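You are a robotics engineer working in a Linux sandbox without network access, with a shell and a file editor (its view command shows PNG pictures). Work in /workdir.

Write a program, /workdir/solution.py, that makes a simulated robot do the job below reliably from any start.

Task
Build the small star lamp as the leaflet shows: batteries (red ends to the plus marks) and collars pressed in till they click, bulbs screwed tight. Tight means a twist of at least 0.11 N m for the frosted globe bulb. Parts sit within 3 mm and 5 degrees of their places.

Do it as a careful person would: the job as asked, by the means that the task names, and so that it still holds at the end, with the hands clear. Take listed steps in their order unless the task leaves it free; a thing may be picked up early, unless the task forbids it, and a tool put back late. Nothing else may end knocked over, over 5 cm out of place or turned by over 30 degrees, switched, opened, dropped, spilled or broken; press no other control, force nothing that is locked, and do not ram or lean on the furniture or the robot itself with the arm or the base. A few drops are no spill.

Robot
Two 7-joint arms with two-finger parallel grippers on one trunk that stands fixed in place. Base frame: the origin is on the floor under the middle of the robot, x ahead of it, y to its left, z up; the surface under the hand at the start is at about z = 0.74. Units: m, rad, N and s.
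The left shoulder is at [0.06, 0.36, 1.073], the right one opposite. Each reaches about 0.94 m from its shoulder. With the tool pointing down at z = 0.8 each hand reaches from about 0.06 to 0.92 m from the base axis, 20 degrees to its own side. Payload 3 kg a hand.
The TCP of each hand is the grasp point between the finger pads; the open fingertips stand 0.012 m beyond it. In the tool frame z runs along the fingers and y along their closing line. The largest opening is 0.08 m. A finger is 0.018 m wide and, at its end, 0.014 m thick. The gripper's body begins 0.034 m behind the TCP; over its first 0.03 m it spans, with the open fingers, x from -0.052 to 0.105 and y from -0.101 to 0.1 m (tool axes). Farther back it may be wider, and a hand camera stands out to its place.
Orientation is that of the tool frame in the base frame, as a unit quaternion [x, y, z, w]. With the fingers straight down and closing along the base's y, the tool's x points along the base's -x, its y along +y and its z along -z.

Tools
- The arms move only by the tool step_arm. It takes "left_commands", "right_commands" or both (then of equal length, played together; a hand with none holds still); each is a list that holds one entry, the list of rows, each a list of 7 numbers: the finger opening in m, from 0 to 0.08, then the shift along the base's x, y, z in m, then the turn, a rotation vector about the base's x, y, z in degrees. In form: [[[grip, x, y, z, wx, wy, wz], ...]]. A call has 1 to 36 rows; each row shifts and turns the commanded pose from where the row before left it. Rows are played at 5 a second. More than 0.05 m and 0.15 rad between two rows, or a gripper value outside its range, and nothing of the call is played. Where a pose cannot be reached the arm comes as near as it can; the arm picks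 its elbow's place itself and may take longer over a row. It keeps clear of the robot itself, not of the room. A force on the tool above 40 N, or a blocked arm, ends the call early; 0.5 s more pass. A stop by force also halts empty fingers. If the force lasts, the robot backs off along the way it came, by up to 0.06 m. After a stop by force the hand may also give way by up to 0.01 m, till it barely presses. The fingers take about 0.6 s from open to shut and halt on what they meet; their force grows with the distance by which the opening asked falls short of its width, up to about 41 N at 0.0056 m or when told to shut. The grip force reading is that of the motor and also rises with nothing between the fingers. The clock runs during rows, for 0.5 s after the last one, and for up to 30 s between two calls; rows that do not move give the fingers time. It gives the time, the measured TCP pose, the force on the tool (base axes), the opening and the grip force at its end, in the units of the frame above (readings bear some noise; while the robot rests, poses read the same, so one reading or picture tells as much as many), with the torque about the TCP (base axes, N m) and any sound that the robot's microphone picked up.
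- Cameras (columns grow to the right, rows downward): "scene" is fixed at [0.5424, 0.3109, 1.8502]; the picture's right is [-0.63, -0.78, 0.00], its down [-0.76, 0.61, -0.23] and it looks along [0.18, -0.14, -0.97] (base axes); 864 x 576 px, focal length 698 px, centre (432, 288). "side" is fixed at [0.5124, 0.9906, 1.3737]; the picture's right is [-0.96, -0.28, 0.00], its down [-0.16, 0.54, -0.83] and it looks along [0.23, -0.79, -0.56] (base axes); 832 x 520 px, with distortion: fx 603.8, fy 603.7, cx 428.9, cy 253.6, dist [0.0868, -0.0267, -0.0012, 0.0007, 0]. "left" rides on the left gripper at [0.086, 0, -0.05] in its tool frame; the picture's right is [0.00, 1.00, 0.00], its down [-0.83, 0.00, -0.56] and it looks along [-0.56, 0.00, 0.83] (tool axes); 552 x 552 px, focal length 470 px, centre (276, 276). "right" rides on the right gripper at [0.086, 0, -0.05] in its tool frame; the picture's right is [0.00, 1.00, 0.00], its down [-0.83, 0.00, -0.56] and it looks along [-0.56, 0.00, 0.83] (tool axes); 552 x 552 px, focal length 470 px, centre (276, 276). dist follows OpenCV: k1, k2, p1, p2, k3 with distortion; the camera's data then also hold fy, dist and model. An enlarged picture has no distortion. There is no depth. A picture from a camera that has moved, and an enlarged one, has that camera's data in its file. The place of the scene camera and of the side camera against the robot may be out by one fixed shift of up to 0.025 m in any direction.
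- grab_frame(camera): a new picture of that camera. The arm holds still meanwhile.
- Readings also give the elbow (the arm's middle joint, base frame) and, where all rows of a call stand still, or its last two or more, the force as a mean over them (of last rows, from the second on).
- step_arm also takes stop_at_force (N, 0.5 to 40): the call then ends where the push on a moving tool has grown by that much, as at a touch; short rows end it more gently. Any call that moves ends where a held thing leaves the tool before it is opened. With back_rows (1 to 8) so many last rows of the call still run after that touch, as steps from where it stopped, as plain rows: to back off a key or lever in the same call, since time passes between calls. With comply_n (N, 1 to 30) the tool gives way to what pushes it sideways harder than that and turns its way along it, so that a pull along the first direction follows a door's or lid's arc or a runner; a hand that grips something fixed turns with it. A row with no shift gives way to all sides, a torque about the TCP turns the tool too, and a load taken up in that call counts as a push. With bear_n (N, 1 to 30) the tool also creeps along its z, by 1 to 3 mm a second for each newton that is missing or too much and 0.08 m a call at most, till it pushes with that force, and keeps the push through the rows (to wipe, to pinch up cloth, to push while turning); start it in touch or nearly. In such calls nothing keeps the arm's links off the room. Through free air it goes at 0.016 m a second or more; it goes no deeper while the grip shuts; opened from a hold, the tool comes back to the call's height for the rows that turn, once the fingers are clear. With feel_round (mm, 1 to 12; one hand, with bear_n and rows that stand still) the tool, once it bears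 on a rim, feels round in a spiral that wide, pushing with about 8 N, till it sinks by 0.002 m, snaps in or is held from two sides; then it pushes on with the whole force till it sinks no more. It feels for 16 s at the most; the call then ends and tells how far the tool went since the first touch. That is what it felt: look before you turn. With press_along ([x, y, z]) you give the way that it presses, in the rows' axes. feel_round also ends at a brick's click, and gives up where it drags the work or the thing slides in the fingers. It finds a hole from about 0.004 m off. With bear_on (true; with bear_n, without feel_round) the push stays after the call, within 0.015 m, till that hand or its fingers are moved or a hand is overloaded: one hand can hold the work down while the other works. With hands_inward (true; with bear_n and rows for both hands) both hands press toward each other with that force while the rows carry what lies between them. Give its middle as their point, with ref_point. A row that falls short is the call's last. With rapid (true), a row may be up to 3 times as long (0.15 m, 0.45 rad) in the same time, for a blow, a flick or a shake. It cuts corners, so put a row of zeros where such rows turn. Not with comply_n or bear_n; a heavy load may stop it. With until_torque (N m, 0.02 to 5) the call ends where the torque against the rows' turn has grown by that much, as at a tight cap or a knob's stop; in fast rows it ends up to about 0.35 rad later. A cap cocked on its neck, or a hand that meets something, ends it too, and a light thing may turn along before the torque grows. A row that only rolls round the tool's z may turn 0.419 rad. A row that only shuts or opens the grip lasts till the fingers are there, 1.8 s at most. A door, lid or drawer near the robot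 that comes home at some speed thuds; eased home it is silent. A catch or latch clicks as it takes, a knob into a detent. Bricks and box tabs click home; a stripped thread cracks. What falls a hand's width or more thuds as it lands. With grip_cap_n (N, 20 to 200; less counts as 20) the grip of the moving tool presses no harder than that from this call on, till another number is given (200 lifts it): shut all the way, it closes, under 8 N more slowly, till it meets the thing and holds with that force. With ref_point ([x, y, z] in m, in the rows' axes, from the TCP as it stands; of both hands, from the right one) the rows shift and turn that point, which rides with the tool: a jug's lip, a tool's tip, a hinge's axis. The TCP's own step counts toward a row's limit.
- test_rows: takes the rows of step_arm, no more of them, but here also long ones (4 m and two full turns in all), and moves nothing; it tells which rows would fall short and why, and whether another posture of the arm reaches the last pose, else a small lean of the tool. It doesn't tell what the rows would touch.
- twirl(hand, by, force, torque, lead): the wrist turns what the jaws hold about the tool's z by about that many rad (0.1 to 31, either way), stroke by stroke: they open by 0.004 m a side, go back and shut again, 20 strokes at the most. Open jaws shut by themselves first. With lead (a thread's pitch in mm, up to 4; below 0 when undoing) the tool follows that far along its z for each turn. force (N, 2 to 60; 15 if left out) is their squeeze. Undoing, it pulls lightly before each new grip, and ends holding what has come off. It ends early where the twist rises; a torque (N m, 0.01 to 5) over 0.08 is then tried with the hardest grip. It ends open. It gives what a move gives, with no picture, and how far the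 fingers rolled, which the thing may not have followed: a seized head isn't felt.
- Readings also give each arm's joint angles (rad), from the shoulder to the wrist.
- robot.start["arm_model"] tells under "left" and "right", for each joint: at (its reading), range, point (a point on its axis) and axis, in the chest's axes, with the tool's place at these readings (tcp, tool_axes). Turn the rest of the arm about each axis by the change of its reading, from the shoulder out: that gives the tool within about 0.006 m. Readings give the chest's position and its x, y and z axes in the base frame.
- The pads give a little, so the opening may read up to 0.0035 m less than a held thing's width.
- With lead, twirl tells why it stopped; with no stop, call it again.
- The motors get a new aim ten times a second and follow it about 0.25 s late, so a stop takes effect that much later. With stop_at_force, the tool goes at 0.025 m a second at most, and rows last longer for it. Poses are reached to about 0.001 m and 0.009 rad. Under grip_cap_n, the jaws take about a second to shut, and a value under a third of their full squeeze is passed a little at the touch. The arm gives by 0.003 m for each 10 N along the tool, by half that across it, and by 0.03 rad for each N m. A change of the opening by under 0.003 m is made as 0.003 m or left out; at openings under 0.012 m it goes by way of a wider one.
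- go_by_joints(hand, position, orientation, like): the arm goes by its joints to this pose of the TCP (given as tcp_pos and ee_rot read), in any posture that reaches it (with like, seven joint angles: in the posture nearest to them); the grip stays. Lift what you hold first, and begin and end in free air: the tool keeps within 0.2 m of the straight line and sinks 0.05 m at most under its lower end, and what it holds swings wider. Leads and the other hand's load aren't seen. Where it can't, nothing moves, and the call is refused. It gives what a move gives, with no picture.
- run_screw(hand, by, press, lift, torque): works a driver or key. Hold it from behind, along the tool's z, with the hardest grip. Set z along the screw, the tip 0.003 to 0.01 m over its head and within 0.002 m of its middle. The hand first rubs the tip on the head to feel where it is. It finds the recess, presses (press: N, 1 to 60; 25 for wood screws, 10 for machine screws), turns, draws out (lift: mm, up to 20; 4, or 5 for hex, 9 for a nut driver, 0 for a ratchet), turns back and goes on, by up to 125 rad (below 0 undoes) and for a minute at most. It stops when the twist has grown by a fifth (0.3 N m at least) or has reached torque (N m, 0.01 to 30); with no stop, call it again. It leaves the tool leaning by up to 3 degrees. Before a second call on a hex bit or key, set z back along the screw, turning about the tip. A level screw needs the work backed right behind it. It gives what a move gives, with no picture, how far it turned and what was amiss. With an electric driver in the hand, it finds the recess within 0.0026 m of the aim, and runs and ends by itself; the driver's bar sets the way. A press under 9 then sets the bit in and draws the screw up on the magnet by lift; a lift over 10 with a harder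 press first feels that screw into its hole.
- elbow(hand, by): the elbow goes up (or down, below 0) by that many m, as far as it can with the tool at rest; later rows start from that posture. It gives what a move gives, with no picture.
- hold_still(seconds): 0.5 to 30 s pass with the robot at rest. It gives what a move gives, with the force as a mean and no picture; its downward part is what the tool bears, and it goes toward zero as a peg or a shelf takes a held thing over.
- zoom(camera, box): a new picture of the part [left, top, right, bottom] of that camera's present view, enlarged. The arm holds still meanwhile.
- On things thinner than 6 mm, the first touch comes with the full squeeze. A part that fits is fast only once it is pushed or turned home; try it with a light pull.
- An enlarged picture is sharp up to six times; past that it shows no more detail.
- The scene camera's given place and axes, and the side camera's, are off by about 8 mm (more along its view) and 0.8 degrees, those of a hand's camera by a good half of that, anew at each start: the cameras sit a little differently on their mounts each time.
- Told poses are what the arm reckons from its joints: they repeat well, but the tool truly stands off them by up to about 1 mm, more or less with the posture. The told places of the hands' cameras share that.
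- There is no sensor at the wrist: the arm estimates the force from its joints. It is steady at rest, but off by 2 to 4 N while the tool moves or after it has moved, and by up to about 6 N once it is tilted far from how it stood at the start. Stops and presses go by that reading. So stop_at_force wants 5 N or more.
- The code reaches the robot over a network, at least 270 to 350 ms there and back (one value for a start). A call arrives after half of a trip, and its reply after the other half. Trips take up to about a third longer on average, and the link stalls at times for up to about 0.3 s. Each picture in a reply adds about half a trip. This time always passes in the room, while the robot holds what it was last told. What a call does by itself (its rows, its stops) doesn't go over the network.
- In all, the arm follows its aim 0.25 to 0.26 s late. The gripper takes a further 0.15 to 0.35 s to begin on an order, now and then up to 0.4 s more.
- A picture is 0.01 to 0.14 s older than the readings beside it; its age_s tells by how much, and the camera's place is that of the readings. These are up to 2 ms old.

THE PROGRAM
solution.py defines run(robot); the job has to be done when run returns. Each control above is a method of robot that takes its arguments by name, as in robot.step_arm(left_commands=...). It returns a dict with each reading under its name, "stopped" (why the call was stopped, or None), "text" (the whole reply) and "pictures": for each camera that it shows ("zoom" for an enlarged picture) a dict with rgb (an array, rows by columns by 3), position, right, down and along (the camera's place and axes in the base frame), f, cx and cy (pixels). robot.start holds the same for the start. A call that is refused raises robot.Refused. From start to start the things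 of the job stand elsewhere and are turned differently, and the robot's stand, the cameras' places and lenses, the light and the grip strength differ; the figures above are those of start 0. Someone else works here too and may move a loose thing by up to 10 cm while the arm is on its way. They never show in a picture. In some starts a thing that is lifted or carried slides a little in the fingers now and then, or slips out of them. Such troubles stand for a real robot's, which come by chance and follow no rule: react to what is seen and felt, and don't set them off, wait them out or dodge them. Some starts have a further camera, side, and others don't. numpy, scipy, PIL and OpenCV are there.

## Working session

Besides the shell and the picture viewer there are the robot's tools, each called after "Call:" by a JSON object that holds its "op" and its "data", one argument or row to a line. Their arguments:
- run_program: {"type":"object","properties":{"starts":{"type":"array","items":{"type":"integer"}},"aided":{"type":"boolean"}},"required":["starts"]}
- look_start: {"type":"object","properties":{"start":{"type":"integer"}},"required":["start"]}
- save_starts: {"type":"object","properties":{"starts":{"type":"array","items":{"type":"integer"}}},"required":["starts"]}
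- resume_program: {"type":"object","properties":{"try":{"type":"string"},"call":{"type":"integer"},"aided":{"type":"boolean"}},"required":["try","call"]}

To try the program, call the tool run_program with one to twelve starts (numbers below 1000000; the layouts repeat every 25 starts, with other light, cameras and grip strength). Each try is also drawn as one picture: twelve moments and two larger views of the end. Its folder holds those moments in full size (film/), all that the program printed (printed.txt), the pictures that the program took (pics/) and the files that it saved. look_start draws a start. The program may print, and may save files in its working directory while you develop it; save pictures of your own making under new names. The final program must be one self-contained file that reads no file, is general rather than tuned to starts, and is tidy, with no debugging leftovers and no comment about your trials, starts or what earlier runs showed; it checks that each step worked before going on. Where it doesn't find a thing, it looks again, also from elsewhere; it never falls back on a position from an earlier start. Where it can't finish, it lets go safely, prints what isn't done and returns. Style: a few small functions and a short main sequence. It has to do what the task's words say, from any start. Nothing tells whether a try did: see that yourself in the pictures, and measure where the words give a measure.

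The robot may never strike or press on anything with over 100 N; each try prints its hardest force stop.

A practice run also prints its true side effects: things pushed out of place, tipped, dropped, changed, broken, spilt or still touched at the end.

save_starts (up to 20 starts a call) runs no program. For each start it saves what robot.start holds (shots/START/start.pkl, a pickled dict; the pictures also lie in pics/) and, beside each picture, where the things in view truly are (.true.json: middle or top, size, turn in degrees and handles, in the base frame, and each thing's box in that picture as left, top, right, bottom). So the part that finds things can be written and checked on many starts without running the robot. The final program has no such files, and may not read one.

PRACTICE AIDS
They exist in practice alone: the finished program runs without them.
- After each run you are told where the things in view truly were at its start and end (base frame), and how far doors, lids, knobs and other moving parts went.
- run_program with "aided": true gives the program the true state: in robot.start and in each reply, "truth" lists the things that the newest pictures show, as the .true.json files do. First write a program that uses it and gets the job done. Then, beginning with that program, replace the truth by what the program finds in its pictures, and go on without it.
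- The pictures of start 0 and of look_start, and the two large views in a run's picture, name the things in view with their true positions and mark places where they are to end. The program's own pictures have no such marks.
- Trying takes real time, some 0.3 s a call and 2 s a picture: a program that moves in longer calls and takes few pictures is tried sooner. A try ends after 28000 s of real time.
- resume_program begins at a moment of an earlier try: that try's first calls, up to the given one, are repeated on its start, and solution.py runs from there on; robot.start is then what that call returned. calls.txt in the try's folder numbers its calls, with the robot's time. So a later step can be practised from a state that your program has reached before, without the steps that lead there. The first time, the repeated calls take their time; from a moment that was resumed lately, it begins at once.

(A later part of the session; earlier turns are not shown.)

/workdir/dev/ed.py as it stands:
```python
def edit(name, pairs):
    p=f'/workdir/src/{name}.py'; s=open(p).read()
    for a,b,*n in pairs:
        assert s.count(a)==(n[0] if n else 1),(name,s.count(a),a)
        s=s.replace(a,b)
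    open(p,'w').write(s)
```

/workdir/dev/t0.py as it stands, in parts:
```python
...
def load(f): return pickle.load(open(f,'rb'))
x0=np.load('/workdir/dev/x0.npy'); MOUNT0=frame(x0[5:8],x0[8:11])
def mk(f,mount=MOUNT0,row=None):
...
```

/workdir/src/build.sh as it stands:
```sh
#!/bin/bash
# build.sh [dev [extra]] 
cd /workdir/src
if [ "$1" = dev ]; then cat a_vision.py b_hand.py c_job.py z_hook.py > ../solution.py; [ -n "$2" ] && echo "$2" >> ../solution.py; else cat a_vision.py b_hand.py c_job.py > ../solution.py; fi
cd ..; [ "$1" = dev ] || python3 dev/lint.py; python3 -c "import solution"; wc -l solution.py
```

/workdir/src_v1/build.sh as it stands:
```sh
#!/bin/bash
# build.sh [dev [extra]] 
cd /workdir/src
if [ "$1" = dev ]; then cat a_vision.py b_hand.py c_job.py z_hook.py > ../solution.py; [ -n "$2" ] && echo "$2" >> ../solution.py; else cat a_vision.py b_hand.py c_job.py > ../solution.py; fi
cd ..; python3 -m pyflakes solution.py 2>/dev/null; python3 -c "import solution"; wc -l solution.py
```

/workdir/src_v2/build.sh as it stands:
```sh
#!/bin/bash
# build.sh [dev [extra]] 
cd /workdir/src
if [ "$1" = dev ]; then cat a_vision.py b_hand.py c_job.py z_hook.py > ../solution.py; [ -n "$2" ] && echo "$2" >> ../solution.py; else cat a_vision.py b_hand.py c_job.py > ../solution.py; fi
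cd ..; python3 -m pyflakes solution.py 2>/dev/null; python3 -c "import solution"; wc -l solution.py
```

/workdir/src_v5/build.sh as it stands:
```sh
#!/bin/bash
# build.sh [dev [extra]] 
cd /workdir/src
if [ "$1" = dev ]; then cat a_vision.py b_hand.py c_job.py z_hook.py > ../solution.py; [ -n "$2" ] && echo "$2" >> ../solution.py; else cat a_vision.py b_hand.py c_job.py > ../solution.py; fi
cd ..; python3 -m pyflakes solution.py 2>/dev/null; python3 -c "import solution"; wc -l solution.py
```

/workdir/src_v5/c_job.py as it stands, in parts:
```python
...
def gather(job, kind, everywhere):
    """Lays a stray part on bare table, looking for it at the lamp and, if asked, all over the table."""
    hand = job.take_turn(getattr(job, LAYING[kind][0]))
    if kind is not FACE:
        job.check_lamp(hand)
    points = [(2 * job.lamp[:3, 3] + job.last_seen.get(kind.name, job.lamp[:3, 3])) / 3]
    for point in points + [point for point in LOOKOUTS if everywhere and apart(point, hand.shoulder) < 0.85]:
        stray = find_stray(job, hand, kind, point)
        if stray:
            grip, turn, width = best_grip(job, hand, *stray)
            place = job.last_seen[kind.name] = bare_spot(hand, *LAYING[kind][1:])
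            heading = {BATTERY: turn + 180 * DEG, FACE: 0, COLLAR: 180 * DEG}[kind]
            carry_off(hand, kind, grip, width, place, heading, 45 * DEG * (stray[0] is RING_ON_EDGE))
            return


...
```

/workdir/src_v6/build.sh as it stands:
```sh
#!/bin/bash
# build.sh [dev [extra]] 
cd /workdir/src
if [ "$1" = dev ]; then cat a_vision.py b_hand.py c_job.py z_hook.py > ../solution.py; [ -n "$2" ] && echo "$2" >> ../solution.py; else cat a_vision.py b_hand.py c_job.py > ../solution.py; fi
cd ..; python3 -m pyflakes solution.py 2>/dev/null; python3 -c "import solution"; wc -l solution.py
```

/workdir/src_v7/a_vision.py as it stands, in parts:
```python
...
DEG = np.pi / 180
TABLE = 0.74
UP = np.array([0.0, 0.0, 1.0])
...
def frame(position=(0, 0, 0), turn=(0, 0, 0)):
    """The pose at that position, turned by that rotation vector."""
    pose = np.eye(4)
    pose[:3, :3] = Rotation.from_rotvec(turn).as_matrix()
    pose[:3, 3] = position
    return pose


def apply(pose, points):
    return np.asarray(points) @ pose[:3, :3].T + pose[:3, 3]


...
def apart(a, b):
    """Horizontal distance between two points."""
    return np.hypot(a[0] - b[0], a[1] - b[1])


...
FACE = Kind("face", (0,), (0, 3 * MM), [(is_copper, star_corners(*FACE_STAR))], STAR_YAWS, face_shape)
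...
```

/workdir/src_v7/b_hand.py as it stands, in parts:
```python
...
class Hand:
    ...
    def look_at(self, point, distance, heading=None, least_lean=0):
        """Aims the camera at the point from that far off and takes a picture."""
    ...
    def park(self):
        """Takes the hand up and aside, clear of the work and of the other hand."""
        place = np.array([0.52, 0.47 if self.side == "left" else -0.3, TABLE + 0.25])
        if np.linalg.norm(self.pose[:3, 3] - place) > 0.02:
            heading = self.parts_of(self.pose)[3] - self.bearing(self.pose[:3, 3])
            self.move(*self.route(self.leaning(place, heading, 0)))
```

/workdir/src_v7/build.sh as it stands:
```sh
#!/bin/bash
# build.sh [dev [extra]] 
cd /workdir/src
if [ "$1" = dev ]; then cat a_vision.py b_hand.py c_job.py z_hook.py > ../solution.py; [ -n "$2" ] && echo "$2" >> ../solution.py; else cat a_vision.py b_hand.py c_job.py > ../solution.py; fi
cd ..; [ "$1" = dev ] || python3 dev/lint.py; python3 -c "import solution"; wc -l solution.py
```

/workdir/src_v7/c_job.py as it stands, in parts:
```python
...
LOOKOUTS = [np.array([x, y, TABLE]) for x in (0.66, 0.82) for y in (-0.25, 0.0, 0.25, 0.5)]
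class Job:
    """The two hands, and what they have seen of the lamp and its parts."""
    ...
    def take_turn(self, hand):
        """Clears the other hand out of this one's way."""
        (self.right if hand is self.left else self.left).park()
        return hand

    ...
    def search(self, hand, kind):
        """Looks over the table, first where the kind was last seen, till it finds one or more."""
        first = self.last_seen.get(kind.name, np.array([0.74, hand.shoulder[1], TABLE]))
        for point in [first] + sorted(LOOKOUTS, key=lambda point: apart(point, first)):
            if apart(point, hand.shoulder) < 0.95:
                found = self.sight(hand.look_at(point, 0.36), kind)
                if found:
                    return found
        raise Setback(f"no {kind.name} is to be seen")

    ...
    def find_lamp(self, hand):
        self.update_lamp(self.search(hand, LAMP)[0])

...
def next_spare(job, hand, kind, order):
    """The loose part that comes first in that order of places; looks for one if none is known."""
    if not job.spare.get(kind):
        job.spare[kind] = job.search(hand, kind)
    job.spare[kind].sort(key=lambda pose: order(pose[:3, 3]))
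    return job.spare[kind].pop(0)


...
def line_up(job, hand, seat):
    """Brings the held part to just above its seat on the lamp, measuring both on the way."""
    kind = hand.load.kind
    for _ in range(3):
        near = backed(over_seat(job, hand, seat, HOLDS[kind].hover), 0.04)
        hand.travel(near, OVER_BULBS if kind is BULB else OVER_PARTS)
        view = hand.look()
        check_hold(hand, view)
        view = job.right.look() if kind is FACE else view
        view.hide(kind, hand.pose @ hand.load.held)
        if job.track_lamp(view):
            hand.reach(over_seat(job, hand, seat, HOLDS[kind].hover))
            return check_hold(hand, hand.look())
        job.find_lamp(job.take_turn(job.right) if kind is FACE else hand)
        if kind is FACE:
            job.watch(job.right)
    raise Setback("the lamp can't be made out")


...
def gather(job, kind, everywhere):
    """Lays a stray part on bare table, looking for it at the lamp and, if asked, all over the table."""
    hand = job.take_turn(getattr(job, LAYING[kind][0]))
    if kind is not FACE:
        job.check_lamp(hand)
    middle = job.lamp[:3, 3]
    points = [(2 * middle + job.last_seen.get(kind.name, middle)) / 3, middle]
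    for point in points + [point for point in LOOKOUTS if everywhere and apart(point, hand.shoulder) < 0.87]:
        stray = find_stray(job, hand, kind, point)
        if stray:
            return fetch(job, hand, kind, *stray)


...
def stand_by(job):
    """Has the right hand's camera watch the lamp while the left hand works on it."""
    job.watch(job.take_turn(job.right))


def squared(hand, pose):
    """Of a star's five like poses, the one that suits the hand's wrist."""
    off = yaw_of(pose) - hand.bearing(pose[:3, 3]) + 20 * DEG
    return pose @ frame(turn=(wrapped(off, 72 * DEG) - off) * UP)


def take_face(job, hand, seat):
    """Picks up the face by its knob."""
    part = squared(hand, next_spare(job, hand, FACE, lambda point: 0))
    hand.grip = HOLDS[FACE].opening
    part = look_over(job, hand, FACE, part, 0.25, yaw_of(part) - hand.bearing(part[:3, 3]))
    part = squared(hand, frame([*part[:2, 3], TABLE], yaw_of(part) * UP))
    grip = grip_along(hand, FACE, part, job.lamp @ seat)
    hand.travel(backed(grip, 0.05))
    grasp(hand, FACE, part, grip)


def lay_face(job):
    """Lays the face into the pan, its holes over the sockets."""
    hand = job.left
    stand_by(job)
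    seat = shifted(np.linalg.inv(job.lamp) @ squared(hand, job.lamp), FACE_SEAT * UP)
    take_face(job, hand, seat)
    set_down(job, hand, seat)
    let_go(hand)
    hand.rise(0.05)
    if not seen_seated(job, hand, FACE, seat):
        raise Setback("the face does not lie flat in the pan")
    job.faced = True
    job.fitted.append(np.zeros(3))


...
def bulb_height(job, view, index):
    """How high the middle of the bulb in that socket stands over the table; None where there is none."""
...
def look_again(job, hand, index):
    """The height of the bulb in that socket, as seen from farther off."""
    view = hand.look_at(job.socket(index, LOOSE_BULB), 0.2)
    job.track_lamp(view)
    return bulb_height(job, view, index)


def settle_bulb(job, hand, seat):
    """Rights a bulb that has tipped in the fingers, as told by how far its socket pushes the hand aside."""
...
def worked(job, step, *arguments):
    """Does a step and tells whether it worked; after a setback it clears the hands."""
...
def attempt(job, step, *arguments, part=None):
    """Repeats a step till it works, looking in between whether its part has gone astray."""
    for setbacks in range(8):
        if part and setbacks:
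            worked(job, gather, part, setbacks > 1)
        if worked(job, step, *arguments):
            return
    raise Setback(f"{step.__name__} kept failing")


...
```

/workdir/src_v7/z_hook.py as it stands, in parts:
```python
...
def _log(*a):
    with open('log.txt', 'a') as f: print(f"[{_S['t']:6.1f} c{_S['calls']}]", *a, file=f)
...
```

View /workdir/view/v.png

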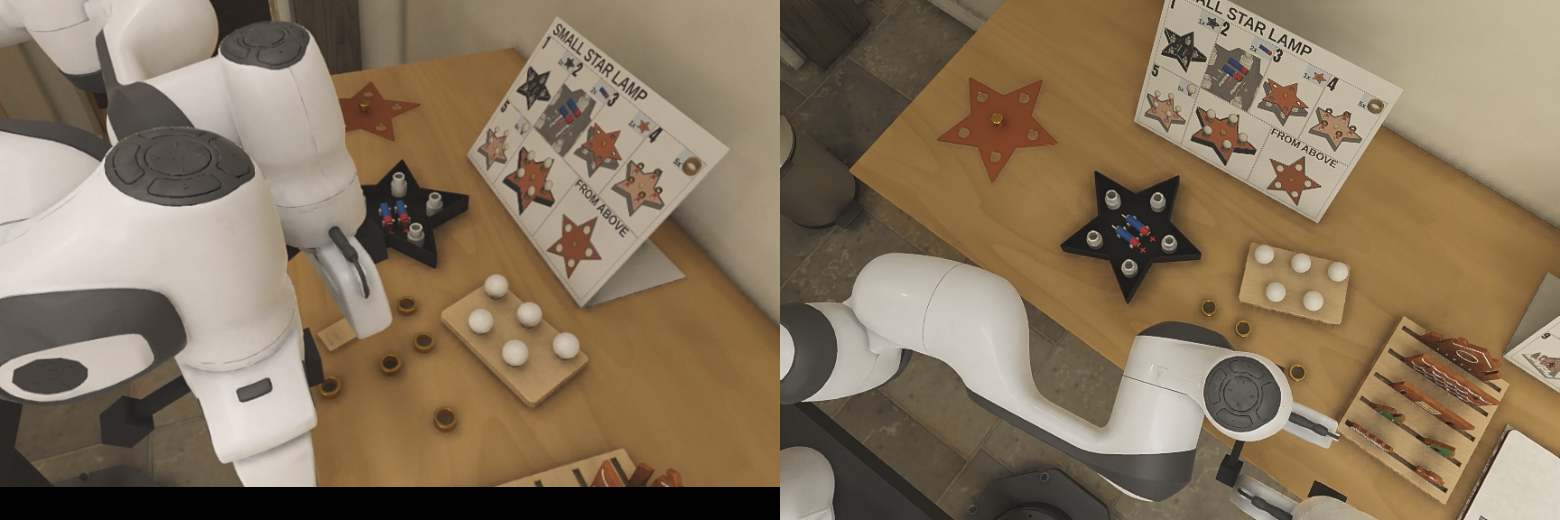

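```bash
cd /workdir; python3 - <<'E'
import sys; sys.path.insert(0,'/workdir/dev')
from ed import edit
edit('b_hand',[
('''        place = np.array([0.52, 0.47 if self.side == "left" else -0.3, TABLE + 0.25])
''','''        place = np.array([0.4, 0.52 * self.sign, TABLE + 0.25])
'''),
])
edit('c_job',[
('''        """Looks over the table, first where the kind was last seen, till it finds one or more."""
''','''        """Looks over the table, first where the kind was last seen, till it finds one or more."""
        self.take_turn(hand)
'''),
('''        job.find_lamp(job.take_turn(job.right) if kind is FACE else hand)
''','''        job.find_lamp(job.right if kind is FACE else hand)
'''),
('''apart(point, hand.shoulder) < 0.87]''','''apart(point, hand.shoulder) < 0.85]'''),
('''def take_face(job, hand, seat):
    """Picks up the face by its knob."""
    part = squared(hand, next_spare(job, hand, FACE, lambda point: 0))
    hand.grip''','''def take_face(job, hand, part, seat):
    """Picks up the face by its knob."""
    hand.grip'''),
('''    hand = job.left
    stand_by(job)
''','''    hand = job.left
    part = squared(hand, next_spare(job, hand, FACE, lambda point: 0))
    stand_by(job)
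'''),
('''    take_face(job, hand, seat)
''','''    take_face(job, hand, part, seat)
'''),
('''            return bulb_height(job, view, index)
        job.find_lamp(hand)
''','''            return bulb_height(job, view, index)
        job.find_lamp(hand)
        stand_by(job)
'''),
('''worked(job, gather, part, setbacks > 1)''','''worked(job, gather, part, setbacks > 2)'''),
])
E
cat > dev/e8.py <<'E'
def _seg(a,b,c,d):
    s=np.linspace(0,1,25)[:,None]; return np.linalg.norm((a+s*(b-a))[:,None]-(c+s*(d-c))[None],axis=2).min()
def _gap(r):
    arms=[]
    for sd in ('left','right'):
        T=frame(r[sd+'_tcp_pos'],Rotation.from_quat(r[sd+'_ee_rot']).as_rotvec()); w=apply(T,-0.25*UP)
        arms.append([(T[:3,3],w),(w,np.array(r[sd+'_elbow']))])
    return min(_seg(*a,*b) for a in arms[0] for b in arms[1])
def _run(robot):
    job = Job(robot); attempt(job, find_pan)
    for hand in (job.left, job.right):
        job.take_turn(hand)
        def go(tag, point, distance, heading=None):
            try: hand.look_at(np.array(point), distance, heading)
            except Setback as e: _log('XXXX', e)
            r=robot.hold_still(seconds=0.5)
            _log('pose', hand.side, tag, np.round(point,2), heading and round(heading/DEG), 'gap %.2f' % _gap(r), 'off %.0f' % (1000*np.linalg.norm(hand.pose[:3,3]-np.array(r[hand.side+'_tcp_pos']))), hand.pose[:3,3].round(2))
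        for point in LOOKOUTS:
            if apart(point, hand.shoulder) < 0.95: go('search', point, 0.36)
        for point in [job.lamp[:3,3]] + [p for p in LOOKOUTS if apart(p, hand.shoulder) < 0.85]:
            for heading in (90, 0, -90, -180): go('stray', point, 0.32, hand.sign*heading*DEG)
        for point in ([(0.56,-0.2,TABLE),(0.9,0.1,TABLE)] if hand is job.left else [(0.56,0.33,TABLE),(0.9,0.0,TABLE),(0.6,-0.3,TABLE)]):
            for heading in (90, 0, -90, -180): go('close', point, 0.22, hand.sign*heading*DEG)
    job.left.park(); job.right.park()
E
src/build.sh; src/build.sh dev "$(cat dev/e8.py)"
```

```text
unused set()
1413 solution.py
1549 solution.py
```

Call:
{"op": "run_program", "data": {
  "starts": [222,219]
}}

```text
start 222: the program ran to its end; ended at 525 s after 258 calls; force stops 0; side effects: none; picture: runs/041_start222/film.png
truly, at the start (base frame, m): black star pan middle [0.781, 0.153, 0.762], turned -94.0 degrees; copper star face middle [0.83, 0.462, 0.753], turned -93.0 degrees; blue battery middle [0.609, -0.07, 0.753], turned -71.0 degrees; blue battery middle [0.648, -0.057, 0.753], turned -70.0 degrees; brass collar middle [0.731, -0.047, 0.747], turned -105.0 degrees; brass collar middle [0.735, -0.12, 0.747], turned -81.0 degrees; brass collar middle [0.724, -0.242, 0.747], turned -111.0 degrees; brass collar middle [0.588, -0.152, 0.747], turned -77.0 degrees; brass collar middle [0.677, -0.141, 0.747], turned -122.0 degrees; frosted globe bulb middle [0.864, -0.076, 0.773], turned -69.0 degrees; frosted globe bulb middle [0.889, -0.14, 0.773], turned -69.0 degrees; frosted globe bulb middle [0.913, -0.203, 0.773], turned -69.0 degrees; frosted globe bulb middle [0.817, -0.131, 0.773],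 turned -69.0 degrees; frosted globe bulb middle [0.841, -0.194, 0.773], turned -69.0 degrees; gingerbread fence middle [0.699, -0.397, 0.77], turned -90.0 degrees; battery rest middle [0.628, -0.063, 0.744], turned -71.0 degrees
truly, at the end (base frame, m): black star pan middle [0.781, 0.153, 0.762], turned -94.0 degrees; copper star face middle [0.83, 0.462, 0.753], turned -93.0 degrees; blue battery middle [0.609, -0.07, 0.753], turned -71.0 degrees; blue battery middle [0.648, -0.057, 0.753], turned -70.0 degrees; brass collar middle [0.731, -0.047, 0.747], turned -105.0 degrees; brass collar middle [0.735, -0.12, 0.747], turned -81.0 degrees; brass collar middle [0.724, -0.242, 0.747], turned -111.0 degrees; brass collar middle [0.588, -0.152, 0.747], turned -77.0 degrees; brass collar middle [0.677, -0.141, 0.747], turned -122.0 degrees; frosted globe bulb middle [0.864, -0.076, 0.773], turned -69.0 degrees; frosted globe bulb middle [0.889, -0.14, 0.773], turned -69.0 degrees; frosted globe bulb middle [0.913, -0.203, 0.773], turned -69.0 degrees; frosted globe bulb middle [0.817, -0.131, 0.773], turned -69.0 degrees; frosted globe bulb middle [0.841, -0.194, 0.773], turned -69.0 degrees; gingerbread man middle [0.699, -0.5, 0.785], turned -90.0 degrees; gingerbread fence middle [0.699, -0.397, 0.77], turned -90.0 degrees

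start 219: the program ran to its end; ended at 535 s after 258 calls; force stops 0; side effects: none; picture: runs/041_start219/film.png
truly, at the start (base frame, m): black star pan middle [0.709, 0.134, 0.762], turned -83.0 degrees; copper star face middle [0.74, 0.464, 0.753], turned -82.0 degrees; blue battery middle [0.601, -0.058, 0.753], turned -91.0 degrees; blue battery middle [0.642, -0.059, 0.753], turned -91.0 degrees; brass collar middle [0.746, -0.057, 0.747], turned -112.0 degrees; brass collar middle [0.71, -0.129, 0.747], turned -76.0 degrees; brass collar middle [0.718, -0.208, 0.747], turned -94.0 degrees; brass collar middle [0.691, -0.058, 0.747], turned -86.0 degrees; brass collar middle [0.602, -0.2, 0.747], turned -82.0 degrees; frosted globe bulb middle [0.881, -0.108, 0.773], turned -77.0 degrees; frosted globe bulb middle [0.897, -0.174, 0.773], turned -77.0 degrees; frosted globe bulb middle [0.913, -0.24, 0.773], turned -77.0 degrees; frosted globe bulb middle [0.827, -0.155, 0.773], turned -77.0 degrees; frosted globe bulb middle [0.842, -0.222, 0.773], turned -77.0 degrees; gingerbread fence middle [0.699, -0.397, 0.77], turned -90.0 degrees; flat-topped fir biscuit middle [0.749, -0.402, 0.785], turned -90.0 degrees
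truly, at the end (base frame, m): black star pan middle [0.709, 0.134, 0.762], turned -83.0 degrees; copper star face middle [0.74, 0.464, 0.753], turned -82.0 degrees; blue battery middle [0.601, -0.058, 0.753], turned -91.0 degrees; blue battery middle [0.642, -0.059, 0.753], turned -91.0 degrees; brass collar middle [0.746, -0.057, 0.747], turned -112.0 degrees; brass collar middle [0.71, -0.129, 0.747], turned -76.0 degrees; brass collar middle [0.718, -0.208, 0.747], turned -94.0 degrees; brass collar middle [0.691, -0.058, 0.747], turned -86.0 degrees; brass collar middle [0.602, -0.2, 0.747], turned -82.0 degrees; frosted globe bulb middle [0.881, -0.108, 0.773], turned -77.0 degrees; frosted globe bulb middle [0.897, -0.174, 0.773], turned -77.0 degrees; frosted globe bulb middle [0.913, -0.24, 0.773], turned -77.0 degrees; frosted globe bulb middle [0.827, -0.155, 0.773], turned -77.0 degrees; frosted globe bulb middle [0.842, -0.222, 0.773], turned -77.0 degrees; gingerbread man middle [0.699, -0.5, 0.785], turned -90.0 degrees; gingerbread fence middle [0.699, -0.397, 0.77], turned -90.0 degrees
```

```bash
cd /workdir; for s in 222 219; do grep -c pose runs/041_start$s/log.txt; grep -E 'XXXX|setback' runs/041_start$s/log.txt; grep ' pose ' runs/041_start$s/log.txt | awk '{for(i=1;i<=NF;i++) if($i=="gap") print $(i+1), $0}' | sort -n | head -6; done; grep -v ' pose ' runs/041_start222/log.txt | cut -c1-220 | tail -20
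```

```text
80
0.25 [ 450.9 c222] pose right close [0.56 0.33 0.74] -90 gap 0.25 off 1 [0.53 0.31 0.88]
0.27 [ 456.1 c225] pose right close [0.56 0.33 0.74] 0.0 gap 0.27 off 2 [0.54 0.3  0.88]
0.27 [ 466.6 c231] pose right close [0.56 0.33 0.74] 180 gap 0.27 off 1 [0.54 0.3  0.88]
0.28 [ 461.3 c228] pose right close [0.56 0.33 0.74] 90 gap 0.28 off 1 [0.56 0.3  0.88]
0.34 [ 234.4 c119] pose left close [ 0.56 -0.2   0.74] 90 gap 0.34 off 1 [ 0.55 -0.21  0.89]
0.35 [ 249.8 c128] pose left close [ 0.56 -0.2   0.74] -180 gap 0.35 off 1 [ 0.57 -0.21  0.89]
80
0.25 [ 459.8 c222] pose right close [0.56 0.33 0.74] -90 gap 0.25 off 1 [0.53 0.31 0.88]
0.27 [ 465.1 c225] pose right close [0.56 0.33 0.74] 0.0 gap 0.27 off 1 [0.54 0.3  0.88]
0.27 [ 475.9 c231] pose right close [0.56 0.33 0.74] 180 gap 0.27 off 1 [0.54 0.3  0.88]
0.28 [ 470.4 c228] pose right close [0.56 0.33 0.74] 90 gap 0.28 off 1 [0.55 0.3  0.88]
0.34 [ 237.4 c119] pose left close [ 0.56 -0.2   0.74] 90 gap 0.34 off 1 [ 0.55 -0.21  0.89]
0.35 [ 253.1 c128] pose left close [ 0.56 -0.2   0.74] -180 gap 0.35 off 1 [ 0.57 -0.21  0.89]
[   0.0 c0]   v0 sight collar [[740.3, -118.9, 747.0], [729.3, -243.6, 747.0], [681.8, -141.0, 747.0], [736.5, -44.6, 747.0], [590.6, -151.7, 747.0]]
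[   0.0 c0]   v0 sight bulb [[847.5, -195.5, 783.8], [822.9, -131.1, 783.8], [896.0, -140.1, 783.8], [920.7, -204.5, 783.8]]
[   0.0 c0]   v0 sight battery [[611.6, -68.6, 753.0], [651.4, -54.6, 753.0]]
[   0.0 c0]   v0 sight pan [[765.9, 159.3, 737.2]]
[   0.0 c0]   v0 sight face [[815.6, 471.2, 735.1]]
[   0.0 c0] == find_pan [] wall 2
[   6.5 c3]   v1 sight pan [[763.4, 153.8, 738.0]]
[  10.7 c5]   v2 sight pan [[767.7, 161.0, 737.7]]
[  14.9 c7]   v3 sight pan [[774.3, 155.8, 737.9]]
[  14.9 c7]   calib res [[0.1, 0.3, 0.1, 0.2, -1.5, -0.1], [-0.3, -0.1, -0.5, 0.5, -1.0, 0.1], [0.3, -0.2, 0.3, 1.0, -1.3, -0.0], [-0.5, 1.3, 0.3, -0.0, -0.1, 0.4]]
[  14.9 c7]   mount left [-2.1 5.3 1.1] [-0.0 -0.0 0.1] lamp [768.7 155.8 740.0] [0.0 0.0 67.9] 
[ 524.9 c258] end wall 956
```

```bash
cd /workdir; cp -r src src_v8; src/build.sh dev "_S.update(drops=dict(battery=1,collar=2,face=1), span=(0.35,0.95), stop='draw_near', maxfail=16, peek=1)"
```

```text
1526 solution.py
```

Call:
{"op": "run_program", "data": {
  "starts": [13,14,15,41,42,43,44,45],
  "aided": true
}}

```text
start 13: the program ran to its end; ended at 652 s after 323 calls; force stops 0; side effects: none; picture: runs/042_start13/film.png
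truly, at the start (base frame, m): black star pan middle [0.716, 0.124, 0.762], turned -90.0 degrees; copper star face middle [0.757, 0.464, 0.753], turned -97.0 degrees; blue battery middle [0.6, -0.067, 0.753], turned -72.0 degrees; blue battery middle [0.639, -0.054, 0.753], turned -72.0 degrees; brass collar middle [0.722, -0.075, 0.747], turned -104.0 degrees; brass collar middle [0.747, -0.134, 0.747], turned -89.0 degrees; brass collar middle [0.734, -0.248, 0.747], turned -81.0 degrees; brass collar middle [0.657, -0.142, 0.747], turned -66.0 degrees; brass collar middle [0.646, -0.238, 0.747], turned -120.0 degrees; frosted globe bulb middle [0.882, -0.079, 0.773], turned -87.0 degrees; frosted globe bulb middle [0.885, -0.147, 0.773], turned -87.0 degrees; frosted globe bulb middle [0.889, -0.215, 0.773], turned -87.0 degrees; frosted globe bulb middle [0.82, -0.117, 0.773], turned -87.0 degrees; frosted globe bulb middle [0.823, -0.184, 0.773], turned -87.0 degrees; gingerbread fence middle [0.699, -0.397, 0.77], turned -90.0 degrees; flat-topped fir biscuit middle [0.749, -0.402, 0.785], turned -90.0 degrees
truly, at the end (base frame, m): black star pan middle [0.674, 0.144, 0.762], turned -85.0 degrees; copper star face middle [0.672, 0.144, 0.78], turned -85.0 degrees; blue battery middle [0.675, 0.144, 0.756], turned -85.0 degrees; brass collar middle [0.598, 0.181, 0.777], turned 58.0 degrees; brass collar middle [0.605, 0.094, 0.777], turned -66.0 degrees; brass collar middle [0.735, 0.149, 0.777], turned -54.0 degrees; brass collar middle [0.689, 0.074, 0.777], turned -45.0 degrees; brass collar middle [0.678, 0.215, 0.777], turned -90.0 degrees; frosted globe bulb middle [0.882, -0.079, 0.773], turned -87.0 degrees; frosted globe bulb middle [0.885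, -0.147, 0.773], turned -87.0 degrees; frosted globe bulb middle [0.889, -0.215, 0.773], turned -87.0 degrees; frosted globe bulb middle [0.82, -0.117, 0.773], turned -87.0 degrees; frosted globe bulb middle [0.823, -0.184, 0.773], turned -87.0 degrees; gingerbread man middle [0.699, -0.5, 0.785], turned -90.0 degrees; gingerbread fence middle [0.699, -0.397, 0.77], turned -90.0 degrees; pointed fir biscuit middle [0.749, -0.498, 0.791], turned -90.0 degrees
fit_battery: the battery slipped out of the fingers
gather: the battery slipped out of the fingers
lay_face: the face slipped out of the fingers
fit_collar: the collar slipped out of the fingers
fit_collar: the collar slipped out of the fingers
Not done: bulbs (dev stop).

start 14: the program ran to its end; ended at 742 s after 366 calls; force stops 0; side effects: none; picture: runs/042_start14/film.png
truly, at the start (base frame, m): black star pan middle [0.797, 0.148, 0.762], turned -94.0 degrees; copper star face middle [0.777, 0.462, 0.753], turned -83.0 degrees; blue battery middle [0.63, -0.048, 0.753], turned -89.0 degrees; blue battery middle [0.671, -0.047, 0.753], turned -89.0 degrees; brass collar middle [0.728, -0.06, 0.747], turned -102.0 degrees; brass collar middle [0.729, -0.131, 0.747], turned -85.0 degrees; brass collar middle [0.731, -0.199, 0.747], turned -110.0 degrees; brass collar middle [0.592, -0.132, 0.747], turned -67.0 degrees; brass collar middle [0.673, -0.199, 0.747], turned -60.0 degrees; frosted globe bulb middle [0.866, -0.062, 0.773], turned -92.0 degrees; frosted globe bulb middle [0.863, -0.13, 0.773], turned -92.0 degrees; frosted globe bulb middle [0.861, -0.198, 0.773], turned -92.0 degrees; frosted globe bulb middle [0.801, -0.093, 0.773], turned -92.0 degrees; frosted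 globe bulb middle [0.798, -0.161, 0.773], turned -92.0 degrees; gingerbread fence middle [0.699, -0.397, 0.77], turned -90.0 degrees; flat-topped fir biscuit middle [0.749, -0.402, 0.785], turned -90.0 degrees
truly, at the end (base frame, m): black star pan middle [0.797, 0.147, 0.762], turned -94.0 degrees; copper star face middle [0.777, 0.462, 0.753], turned -83.0 degrees; blue battery middle [0.798, 0.147, 0.756], turned -94.0 degrees; blue battery middle [0.771, 0.085, 0.761], turned -53.0 degrees; brass collar middle [0.728, -0.06, 0.747], turned -102.0 degrees; brass collar middle [0.729, -0.131, 0.747], turned -85.0 degrees; brass collar middle [0.731, -0.199, 0.747], turned -110.0 degrees; brass collar middle [0.592, -0.132, 0.747], turned -67.0 degrees; brass collar middle [0.673, -0.199, 0.747], turned -60.0 degrees; frosted globe bulb middle [0.866, -0.062, 0.773], turned -92.0 degrees; frosted globe bulb middle [0.863, -0.13, 0.773], turned -92.0 degrees; frosted globe bulb middle [0.861, -0.198, 0.773], turned -92.0 degrees; frosted globe bulb middle [0.801, -0.093, 0.773], turned -92.0 degrees; frosted globe bulb middle [0.798, -0.161, 0.773], turned -92.0 degrees; gingerbread man middle [0.699, -0.5, 0.785], turned -90.0 degrees; gingerbread fence middle [0.699, -0.397, 0.77], turned -90.0 degrees
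fit_battery: the battery slipped out of the fingers
gather: the fingers met something beside the battery
fit_battery: no battery is to be seen
gather: the fingers met something beside the battery
fit_battery: no battery is to be seen
gather: the fingers met something beside the battery
fit_battery: no battery is to be seen
gather: the fingers met something beside the battery
fit_battery: no battery is to be seen
solution.py:1495: RuntimeWarning: invalid value encountered in arccos
  _wrap('best_grip', lambda r, job, h, way, part: _log('  grip', _f(np.linalg.inv(part) @ r[0])[:20], 'turn %.0f w %.0f lean %.0f' % (r[1]/DEG, r[2]/MM, np.arccos(-r[0][2,2])/DEG), 'clear %.1f' % (clearance(obstacles(job), r[0], r[2]).min()/MM)))
gather: the fingers met something beside the battery
fit_battery: no battery is to be seen
gather: the fingers met something beside the battery
fit_battery: no battery is to be seen
gather: the fingers met something beside the battery
fit_battery: no battery is to be seen
gather: the fingers met something beside the battery
dev: too many setbacks

start 15: the program ran to its end; ended at 2541 s after 1162 calls; force stops 11, the hardest at 48 N; side effects: none; picture: runs/042_start15/film.png
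truly, at the start (base frame, m): black star pan middle [0.769, 0.124, 0.762], turned -86.0 degrees; copper star face middle [0.812, 0.417, 0.753], turned -97.0 degrees; blue battery middle [0.587, -0.062, 0.753], turned -87.0 degrees; blue battery middle [0.628, -0.06, 0.753], turned -87.0 degrees; brass collar middle [0.732, -0.071, 0.747], turned -71.0 degrees; brass collar middle [0.707, -0.138, 0.747], turned -82.0 degrees; brass collar middle [0.72, -0.192, 0.747], turned -61.0 degrees; brass collar middle [0.587, -0.149, 0.747], turned -84.0 degrees; brass collar middle [0.65, -0.256, 0.747], turned -106.0 degrees; frosted globe bulb middle [0.869, -0.07, 0.773], turned -73.0 degrees; frosted globe bulb middle [0.888, -0.136, 0.773], turned -73.0 degrees; frosted globe bulb middle [0.908, -0.201, 0.773], turned -73.0 degrees; frosted globe bulb middle [0.817, -0.121, 0.773], turned -73.0 degrees; frosted globe bulb middle [0.837, -0.186, 0.773], turned -73.0 degrees; battery rest middle [0.608, -0.06, 0.744], turned -87.0 degrees; gingerbread fence middle [0.699, -0.397, 0.77], turned -90.0 degrees
truly, at the end (base frame, m): 
fit_battery: the battery slipped out of the fingers
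lay_face: the face slipped out of the fingers
fit_collar: the collar slipped out of the fingers
fit_collar: the collar slipped out of the fingers
fit_collar: the right hand can't reach [ 0.655 -0.178  0.795]
fit_collar: the right hand can't reach [ 0.658 -0.175  0.795]
fit_collar: the right hand can't reach [ 0.658 -0.175  0.795]
fit_collar: the right hand can't reach [ 0.68  -0.18   0.795]
fit_collar: the right hand can't reach [ 0.68  -0.18   0.795]
fit_collar: the right hand can't reach [ 0.68  -0.18   0.795]
fit_collar: the right hand can't reach [ 0.68  -0.18   0.795]
fit_collar: the right hand can't reach [ 0.68  -0.18   0.795]
fit_collar: the right hand can't reach [ 0.68  -0.18   0.795]
fit_collar: the right hand can't reach [ 0.68  -0.18   0.795]
fit_collar: the right hand can't reach [ 0.68  -0.18   0.795]
Not done: collars, bulbs (fit_collar kept failing).

start 41: the program ran to its end; ended at 914 s after 451 calls; force stops 1, the hardest at 43 N; side effects: none; picture: runs/042_start41/film.png
truly, at the start (base frame, m): black star pan middle [0.734, 0.127, 0.762], turned -92.0 degrees; copper star face middle [0.765, 0.481, 0.753], turned -102.0 degrees; blue battery middle [0.638, -0.078, 0.753], turned -79.0 degrees; blue battery middle [0.679, -0.07, 0.753], turned -79.0 degrees; brass collar middle [0.746, -0.058, 0.747], turned -100.0 degrees; brass collar middle [0.745, -0.132, 0.747], turned -90.0 degrees; brass collar middle [0.707, -0.207, 0.747], turned -64.0 degrees; brass collar middle [0.617, -0.154, 0.747], turned -90.0 degrees; brass collar middle [0.618, -0.21, 0.747], turned -107.0 degrees; frosted globe bulb middle [0.883, -0.092, 0.773], turned -92.0 degrees; frosted globe bulb middle [0.881, -0.16, 0.773], turned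 -92.0 degrees; frosted globe bulb middle [0.88, -0.228, 0.773], turned -92.0 degrees; frosted globe bulb middle [0.818, -0.124, 0.773], turned -92.0 degrees; frosted globe bulb middle [0.816, -0.192, 0.773], turned -92.0 degrees; gingerbread fence middle [0.699, -0.397, 0.77], turned -90.0 degrees; flat-topped fir biscuit middle [0.749, -0.402, 0.785], turned -90.0 degrees
truly, at the end (base frame, m): black star pan middle [0.674, 0.145, 0.762], turned -85.0 degrees; copper star face middle [0.672, 0.145, 0.779], turned -85.0 degrees; blue battery middle [0.646, 0.142, 0.756], turned -85.0 degrees; blue battery middle [0.675, 0.145, 0.756], turned -85.0 degrees; brass collar middle [0.69, 0.075, 0.777], turned 121.0 degrees; brass collar middle [0.605, 0.095, 0.777], turned 178.0 degrees; brass collar middle [0.735, 0.15, 0.777], turned -40.0 degrees; brass collar middle [0.597, 0.182, 0.777], turned -73.0 degrees; brass collar middle [0.678, 0.216, 0.777], turned -79.0 degrees; frosted globe bulb middle [0.883, -0.092, 0.773], turned -92.0 degrees; frosted globe bulb middle [0.881, -0.16, 0.773], turned -92.0 degrees; frosted globe bulb middle [0.88, -0.228, 0.773], turned -92.0 degrees; frosted globe bulb middle [0.818, -0.124, 0.773], turned -92.0 degrees; frosted globe bulb middle [0.816, -0.192, 0.773], turned -92.0 degrees; gingerbread man middle [0.699, -0.5, 0.785], turned -90.0 degrees; gingerbread fence middle [0.699, -0.397, 0.77], turned -90.0 degrees
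fit_battery: the battery slipped out of the fingers
lay_face: the face slipped out of the fingers
fit_collar: the collar slipped out of the fingers
fit_collar: the collar slipped out of the fingers
fit_collar: the collar did not click, and has been turned over
Not done: bulbs (dev stop).

start 42: the program ran to its end; ended at 693 s after 351 calls; force stops 0; side effects: none; picture: runs/042_start42/film.png
truly, at the start (base frame, m): black star pan middle [0.769, 0.147, 0.762], turned -98.0 degrees; copper star face middle [0.805, 0.459, 0.753], turned -92.0 degrees; blue battery middle [0.637, -0.052, 0.753], turned -84.0 degrees; blue battery middle [0.678, -0.047, 0.753], turned -83.0 degrees; brass collar middle [0.746, -0.06, 0.747], turned -91.0 degrees; brass collar middle [0.737, -0.114, 0.747], turned -121.0 degrees; brass collar middle [0.604, -0.147, 0.747], turned -64.0 degrees; brass collar middle [0.661, -0.153, 0.747], turned -64.0 degrees; brass collar middle [0.715, -0.221, 0.747], turned -115.0 degrees; frosted globe bulb middle [0.887, -0.101, 0.773], turned -96.0 degrees; frosted globe bulb middle [0.879, -0.169, 0.773], turned -96.0 degrees; frosted globe bulb middle [0.872, -0.236, 0.773], turned -96.0 degrees; frosted globe bulb middle [0.819, -0.128, 0.773], turned -96.0 degrees; frosted globe bulb middle [0.812, -0.196, 0.773], turned -96.0 degrees; gingerbread fence middle [0.699, -0.397, 0.77], turned -90.0 degrees; flat-topped fir biscuit middle [0.749, -0.402, 0.785], turned -90.0 degrees
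truly, at the end (base frame, m): black star pan middle [0.675, 0.147, 0.762], turned -85.0 degrees; copper star face middle [0.673, 0.147, 0.779], turned -85.0 degrees; blue battery middle [0.647, 0.144, 0.756], turned -85.0 degrees; blue battery middle [0.677, 0.147, 0.756], turned -85.0 degrees; brass collar middle [0.606, 0.097, 0.777], turned -71.0 degrees; brass collar middle [0.691, 0.078, 0.777], turned -92.0 degrees; brass collar middle [0.599, 0.184, 0.777], turned -40.0 degrees; brass collar middle [0.736, 0.152, 0.777], turned -45.0 degrees; brass collar middle [0.679, 0.218, 0.777], turned -88.0 degrees; frosted globe bulb middle [0.887, -0.101, 0.773], turned -96.0 degrees; frosted globe bulb middle [0.879, -0.169, 0.773], turned -96.0 degrees; frosted globe bulb middle [0.872, -0.236, 0.773], turned -96.0 degrees; frosted globe bulb middle [0.819, -0.128, 0.773], turned -96.0 degrees; frosted globe bulb middle [0.812, -0.196, 0.773], turned -96.0 degrees; gingerbread man middle [0.699, -0.5, 0.785], turned -90.0 degrees; gingerbread fence middle [0.699, -0.397, 0.77], turned -90.0 degrees
fit_battery: the battery slipped out of the fingers
lay_face: the face slipped out of the fingers
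fit_collar: the collar slipped out of the fingers
fit_collar: the collar is no longer where it was
fit_collar: the collar is no longer where it was
Not done: bulbs (dev stop).

start 43: the program ran to its end; ended at 703 s after 349 calls; force stops 0; side effects: none; picture: runs/042_start43/film.png
truly, at the start (base frame, m): black star pan middle [0.741, 0.13, 0.762], turned -86.0 degrees; copper star face middle [0.783, 0.476, 0.753], turned -86.0 degrees; blue battery middle [0.642, -0.053, 0.753], turned -88.0 degrees; blue battery middle [0.683, -0.052, 0.753], turned -88.0 degrees; brass collar middle [0.737, -0.053, 0.747], turned -93.0 degrees; brass collar middle [0.734, -0.147, 0.747], turned -119.0 degrees; brass collar middle [0.715, -0.207, 0.747], turned -96.0 degrees; brass collar middle [0.648, -0.149, 0.747], turned -80.0 degrees; brass collar middle [0.705, -0.262, 0.747], turned -69.0 degrees; frosted globe bulb middle [0.889, -0.099, 0.773], turned -79.0 degrees; frosted globe bulb middle [0.903, -0.166, 0.773], turned -79.0 degrees; frosted globe bulb middle [0.916, -0.233, 0.773], turned -79.0 degrees; frosted globe bulb middle [0.833, -0.145, 0.773], turned -79.0 degrees; frosted globe bulb middle [0.847, -0.212, 0.773], turned -79.0 degrees; gingerbread fence middle [0.699, -0.397, 0.77], turned -90.0 degrees; flat-topped fir biscuit middle [0.749, -0.402, 0.785], turned -90.0 degrees
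truly, at the end (base frame, m): black star pan middle [0.674, 0.145, 0.762], turned -85.0 degrees; copper star face middle [0.672, 0.145, 0.779], turned -85.0 degrees; blue battery middle [0.646, 0.142, 0.756], turned -86.0 degrees; blue battery middle [0.676, 0.145, 0.756], turned -85.0 degrees; brass collar middle [0.69, 0.076, 0.777], turned 49.0 degrees; brass collar middle [0.605, 0.095, 0.777], turned 9.0 degrees; brass collar middle [0.735, 0.15, 0.777], turned -71.0 degrees; brass collar middle [0.598, 0.182, 0.777], turned -60.0 degrees; brass collar middle [0.678, 0.216, 0.777], turned -25.0 degrees; frosted globe bulb middle [0.889, -0.099, 0.773], turned -79.0 degrees; frosted globe bulb middle [0.903, -0.166, 0.773], turned -79.0 degrees; frosted globe bulb middle [0.916, -0.233, 0.773], turned -79.0 degrees; frosted globe bulb middle [0.833, -0.145, 0.773], turned -79.0 degrees; frosted globe bulb middle [0.847, -0.212, 0.773], turned -79.0 degrees; gingerbread man middle [0.699, -0.5, 0.785], turned -90.0 degrees; gingerbread fence middle [0.699, -0.397, 0.77], turned -90.0 degrees
fit_battery: the battery slipped out of the fingers
lay_face: the face slipped out of the fingers
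fit_collar: the collar slipped out of the fingers
fit_collar: the collar slipped out of the fingers
Not done: bulbs (dev stop).

start 44: the program ran to its end; ended at 583 s after 306 calls; force stops 0; side effects: none; picture: runs/042_start44/film.png
truly, at the start (base frame, m): black star pan middle [0.709, 0.134, 0.762], turned -83.0 degrees; copper star face middle [0.74, 0.464, 0.753], turned -82.0 degrees; blue battery middle [0.601, -0.058, 0.753], turned -91.0 degrees; blue battery middle [0.642, -0.059, 0.753], turned -91.0 degrees; brass collar middle [0.746, -0.057, 0.747], turned -112.0 degrees; brass collar middle [0.71, -0.129, 0.747], turned -76.0 degrees; brass collar middle [0.718, -0.208, 0.747], turned -94.0 degrees; brass collar middle [0.691, -0.058, 0.747], turned -86.0 degrees; brass collar middle [0.602, -0.2, 0.747], turned -82.0 degrees; frosted globe bulb middle [0.881, -0.108, 0.773], turned -77.0 degrees; frosted globe bulb middle [0.897, -0.174, 0.773], turned -77.0 degrees; frosted globe bulb middle [0.913, -0.24, 0.773], turned -77.0 degrees; frosted globe bulb middle [0.827, -0.155, 0.773], turned -77.0 degrees; frosted globe bulb middle [0.842, -0.222, 0.773], turned -77.0 degrees; gingerbread fence middle [0.699, -0.397, 0.77], turned -90.0 degrees; flat-topped fir biscuit middle [0.749, -0.402, 0.785], turned -90.0 degrees
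truly, at the end (base frame, m): black star pan middle [0.675, 0.146, 0.762], turned -84.0 degrees; copper star face middle [0.674, 0.146, 0.779], turned -84.0 degrees; blue battery middle [0.648, 0.143, 0.756], turned -85.0 degrees; blue battery middle [0.677, 0.146, 0.756], turned -85.0 degrees; brass collar middle [0.607, 0.095, 0.777], turned -122.0 degrees; brass collar middle [0.692, 0.077, 0.777], turned -65.0 degrees; brass collar middle [0.678, 0.217, 0.777], turned -64.0 degrees; brass collar middle [0.599, 0.182, 0.777], turned -70.0 degrees; brass collar middle [0.736, 0.152, 0.777], turned -62.0 degrees; frosted globe bulb middle [0.881, -0.108, 0.773], turned -77.0 degrees; frosted globe bulb middle [0.897, -0.174, 0.773], turned -77.0 degrees; frosted globe bulb middle [0.913, -0.24, 0.773], turned -77.0 degrees; frosted globe bulb middle [0.827, -0.155, 0.773], turned -77.0 degrees; frosted globe bulb middle [0.842, -0.222, 0.773], turned -77.0 degrees; gingerbread man middle [0.699, -0.5, 0.785], turned -90.0 degrees; gingerbread fence middle [0.699, -0.397, 0.77], turned -90.0 degrees
fit_battery: the battery slipped out of the fingers
lay_face: the face slipped out of the fingers
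fit_collar: the collar slipped out of the fingers
Not done: bulbs (dev stop).

start 45: the program ran to its end; ended at 645 s after 329 calls; force stops 0; side effects: none; picture: runs/042_start45/film.png
truly, at the start (base frame, m): black star pan middle [0.749, 0.142, 0.762], turned -83.0 degrees; copper star face middle [0.768, 0.45, 0.753], turned -103.0 degrees; blue battery middle [0.589, -0.049, 0.753], turned -107.0 degrees; blue battery middle [0.629, -0.061, 0.753], turned -107.0 degrees; brass collar middle [0.709, -0.043, 0.747], turned -57.0 degrees; brass collar middle [0.709, -0.13, 0.747], turned -91.0 degrees; brass collar middle [0.725, -0.21, 0.747], turned -115.0 degrees; brass collar middle [0.598, -0.132, 0.747], turned -74.0 degrees; brass collar middle [0.603, -0.197, 0.747], turned -67.0 degrees; frosted globe bulb middle [0.892, -0.105, 0.773], turned -97.0 degrees; frosted globe bulb middle [0.884, -0.172, 0.773], turned -97.0 degrees; frosted globe bulb middle [0.876, -0.24, 0.773], turned -97.0 degrees; frosted globe bulb middle [0.824, -0.131, 0.773], turned -97.0 degrees; frosted globe bulb middle [0.816, -0.198, 0.773], turned -97.0 degrees; gingerbread fence middle [0.699, -0.397, 0.77], turned -90.0 degrees; flat-topped fir biscuit middle [0.749, -0.402, 0.785], turned -90.0 degrees
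truly, at the end (base frame, m): black star pan middle [0.674, 0.146, 0.762], turned -84.0 degrees; copper star face middle [0.673, 0.146, 0.779], turned -84.0 degrees; blue battery middle [0.647, 0.143, 0.756], turned -85.0 degrees; blue battery middle [0.676, 0.146, 0.756], turned -85.0 degrees; brass collar middle [0.606, 0.096, 0.777], turned -49.0 degrees; brass collar middle [0.691, 0.077, 0.777], turned -34.0 degrees; brass collar middle [0.598, 0.182, 0.777], turned -88.0 degrees; brass collar middle [0.677, 0.217, 0.777], turned -54.0 degrees; brass collar middle [0.735, 0.152, 0.777], turned -42.0 degrees; frosted globe bulb middle [0.892, -0.105, 0.773], turned -97.0 degrees; frosted globe bulb middle [0.884, -0.172, 0.773], turned -97.0 degrees; frosted globe bulb middle [0.876, -0.24, 0.773], turned -97.0 degrees; frosted globe bulb middle [0.824, -0.131, 0.773], turned -97.0 degrees; frosted globe bulb middle [0.816, -0.198, 0.773], turned -97.0 degrees; gingerbread man middle [0.699, -0.5, 0.785], turned -90.0 degrees; gingerbread fence middle [0.699, -0.397, 0.77], turned -90.0 degrees
fit_battery: the battery slipped out of the fingers
lay_face: the face slipped out of the fingers
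fit_collar: the collar slipped out of the fingers
fit_collar: the collar is no longer where it was
Not done: bulbs (dev stop).
```

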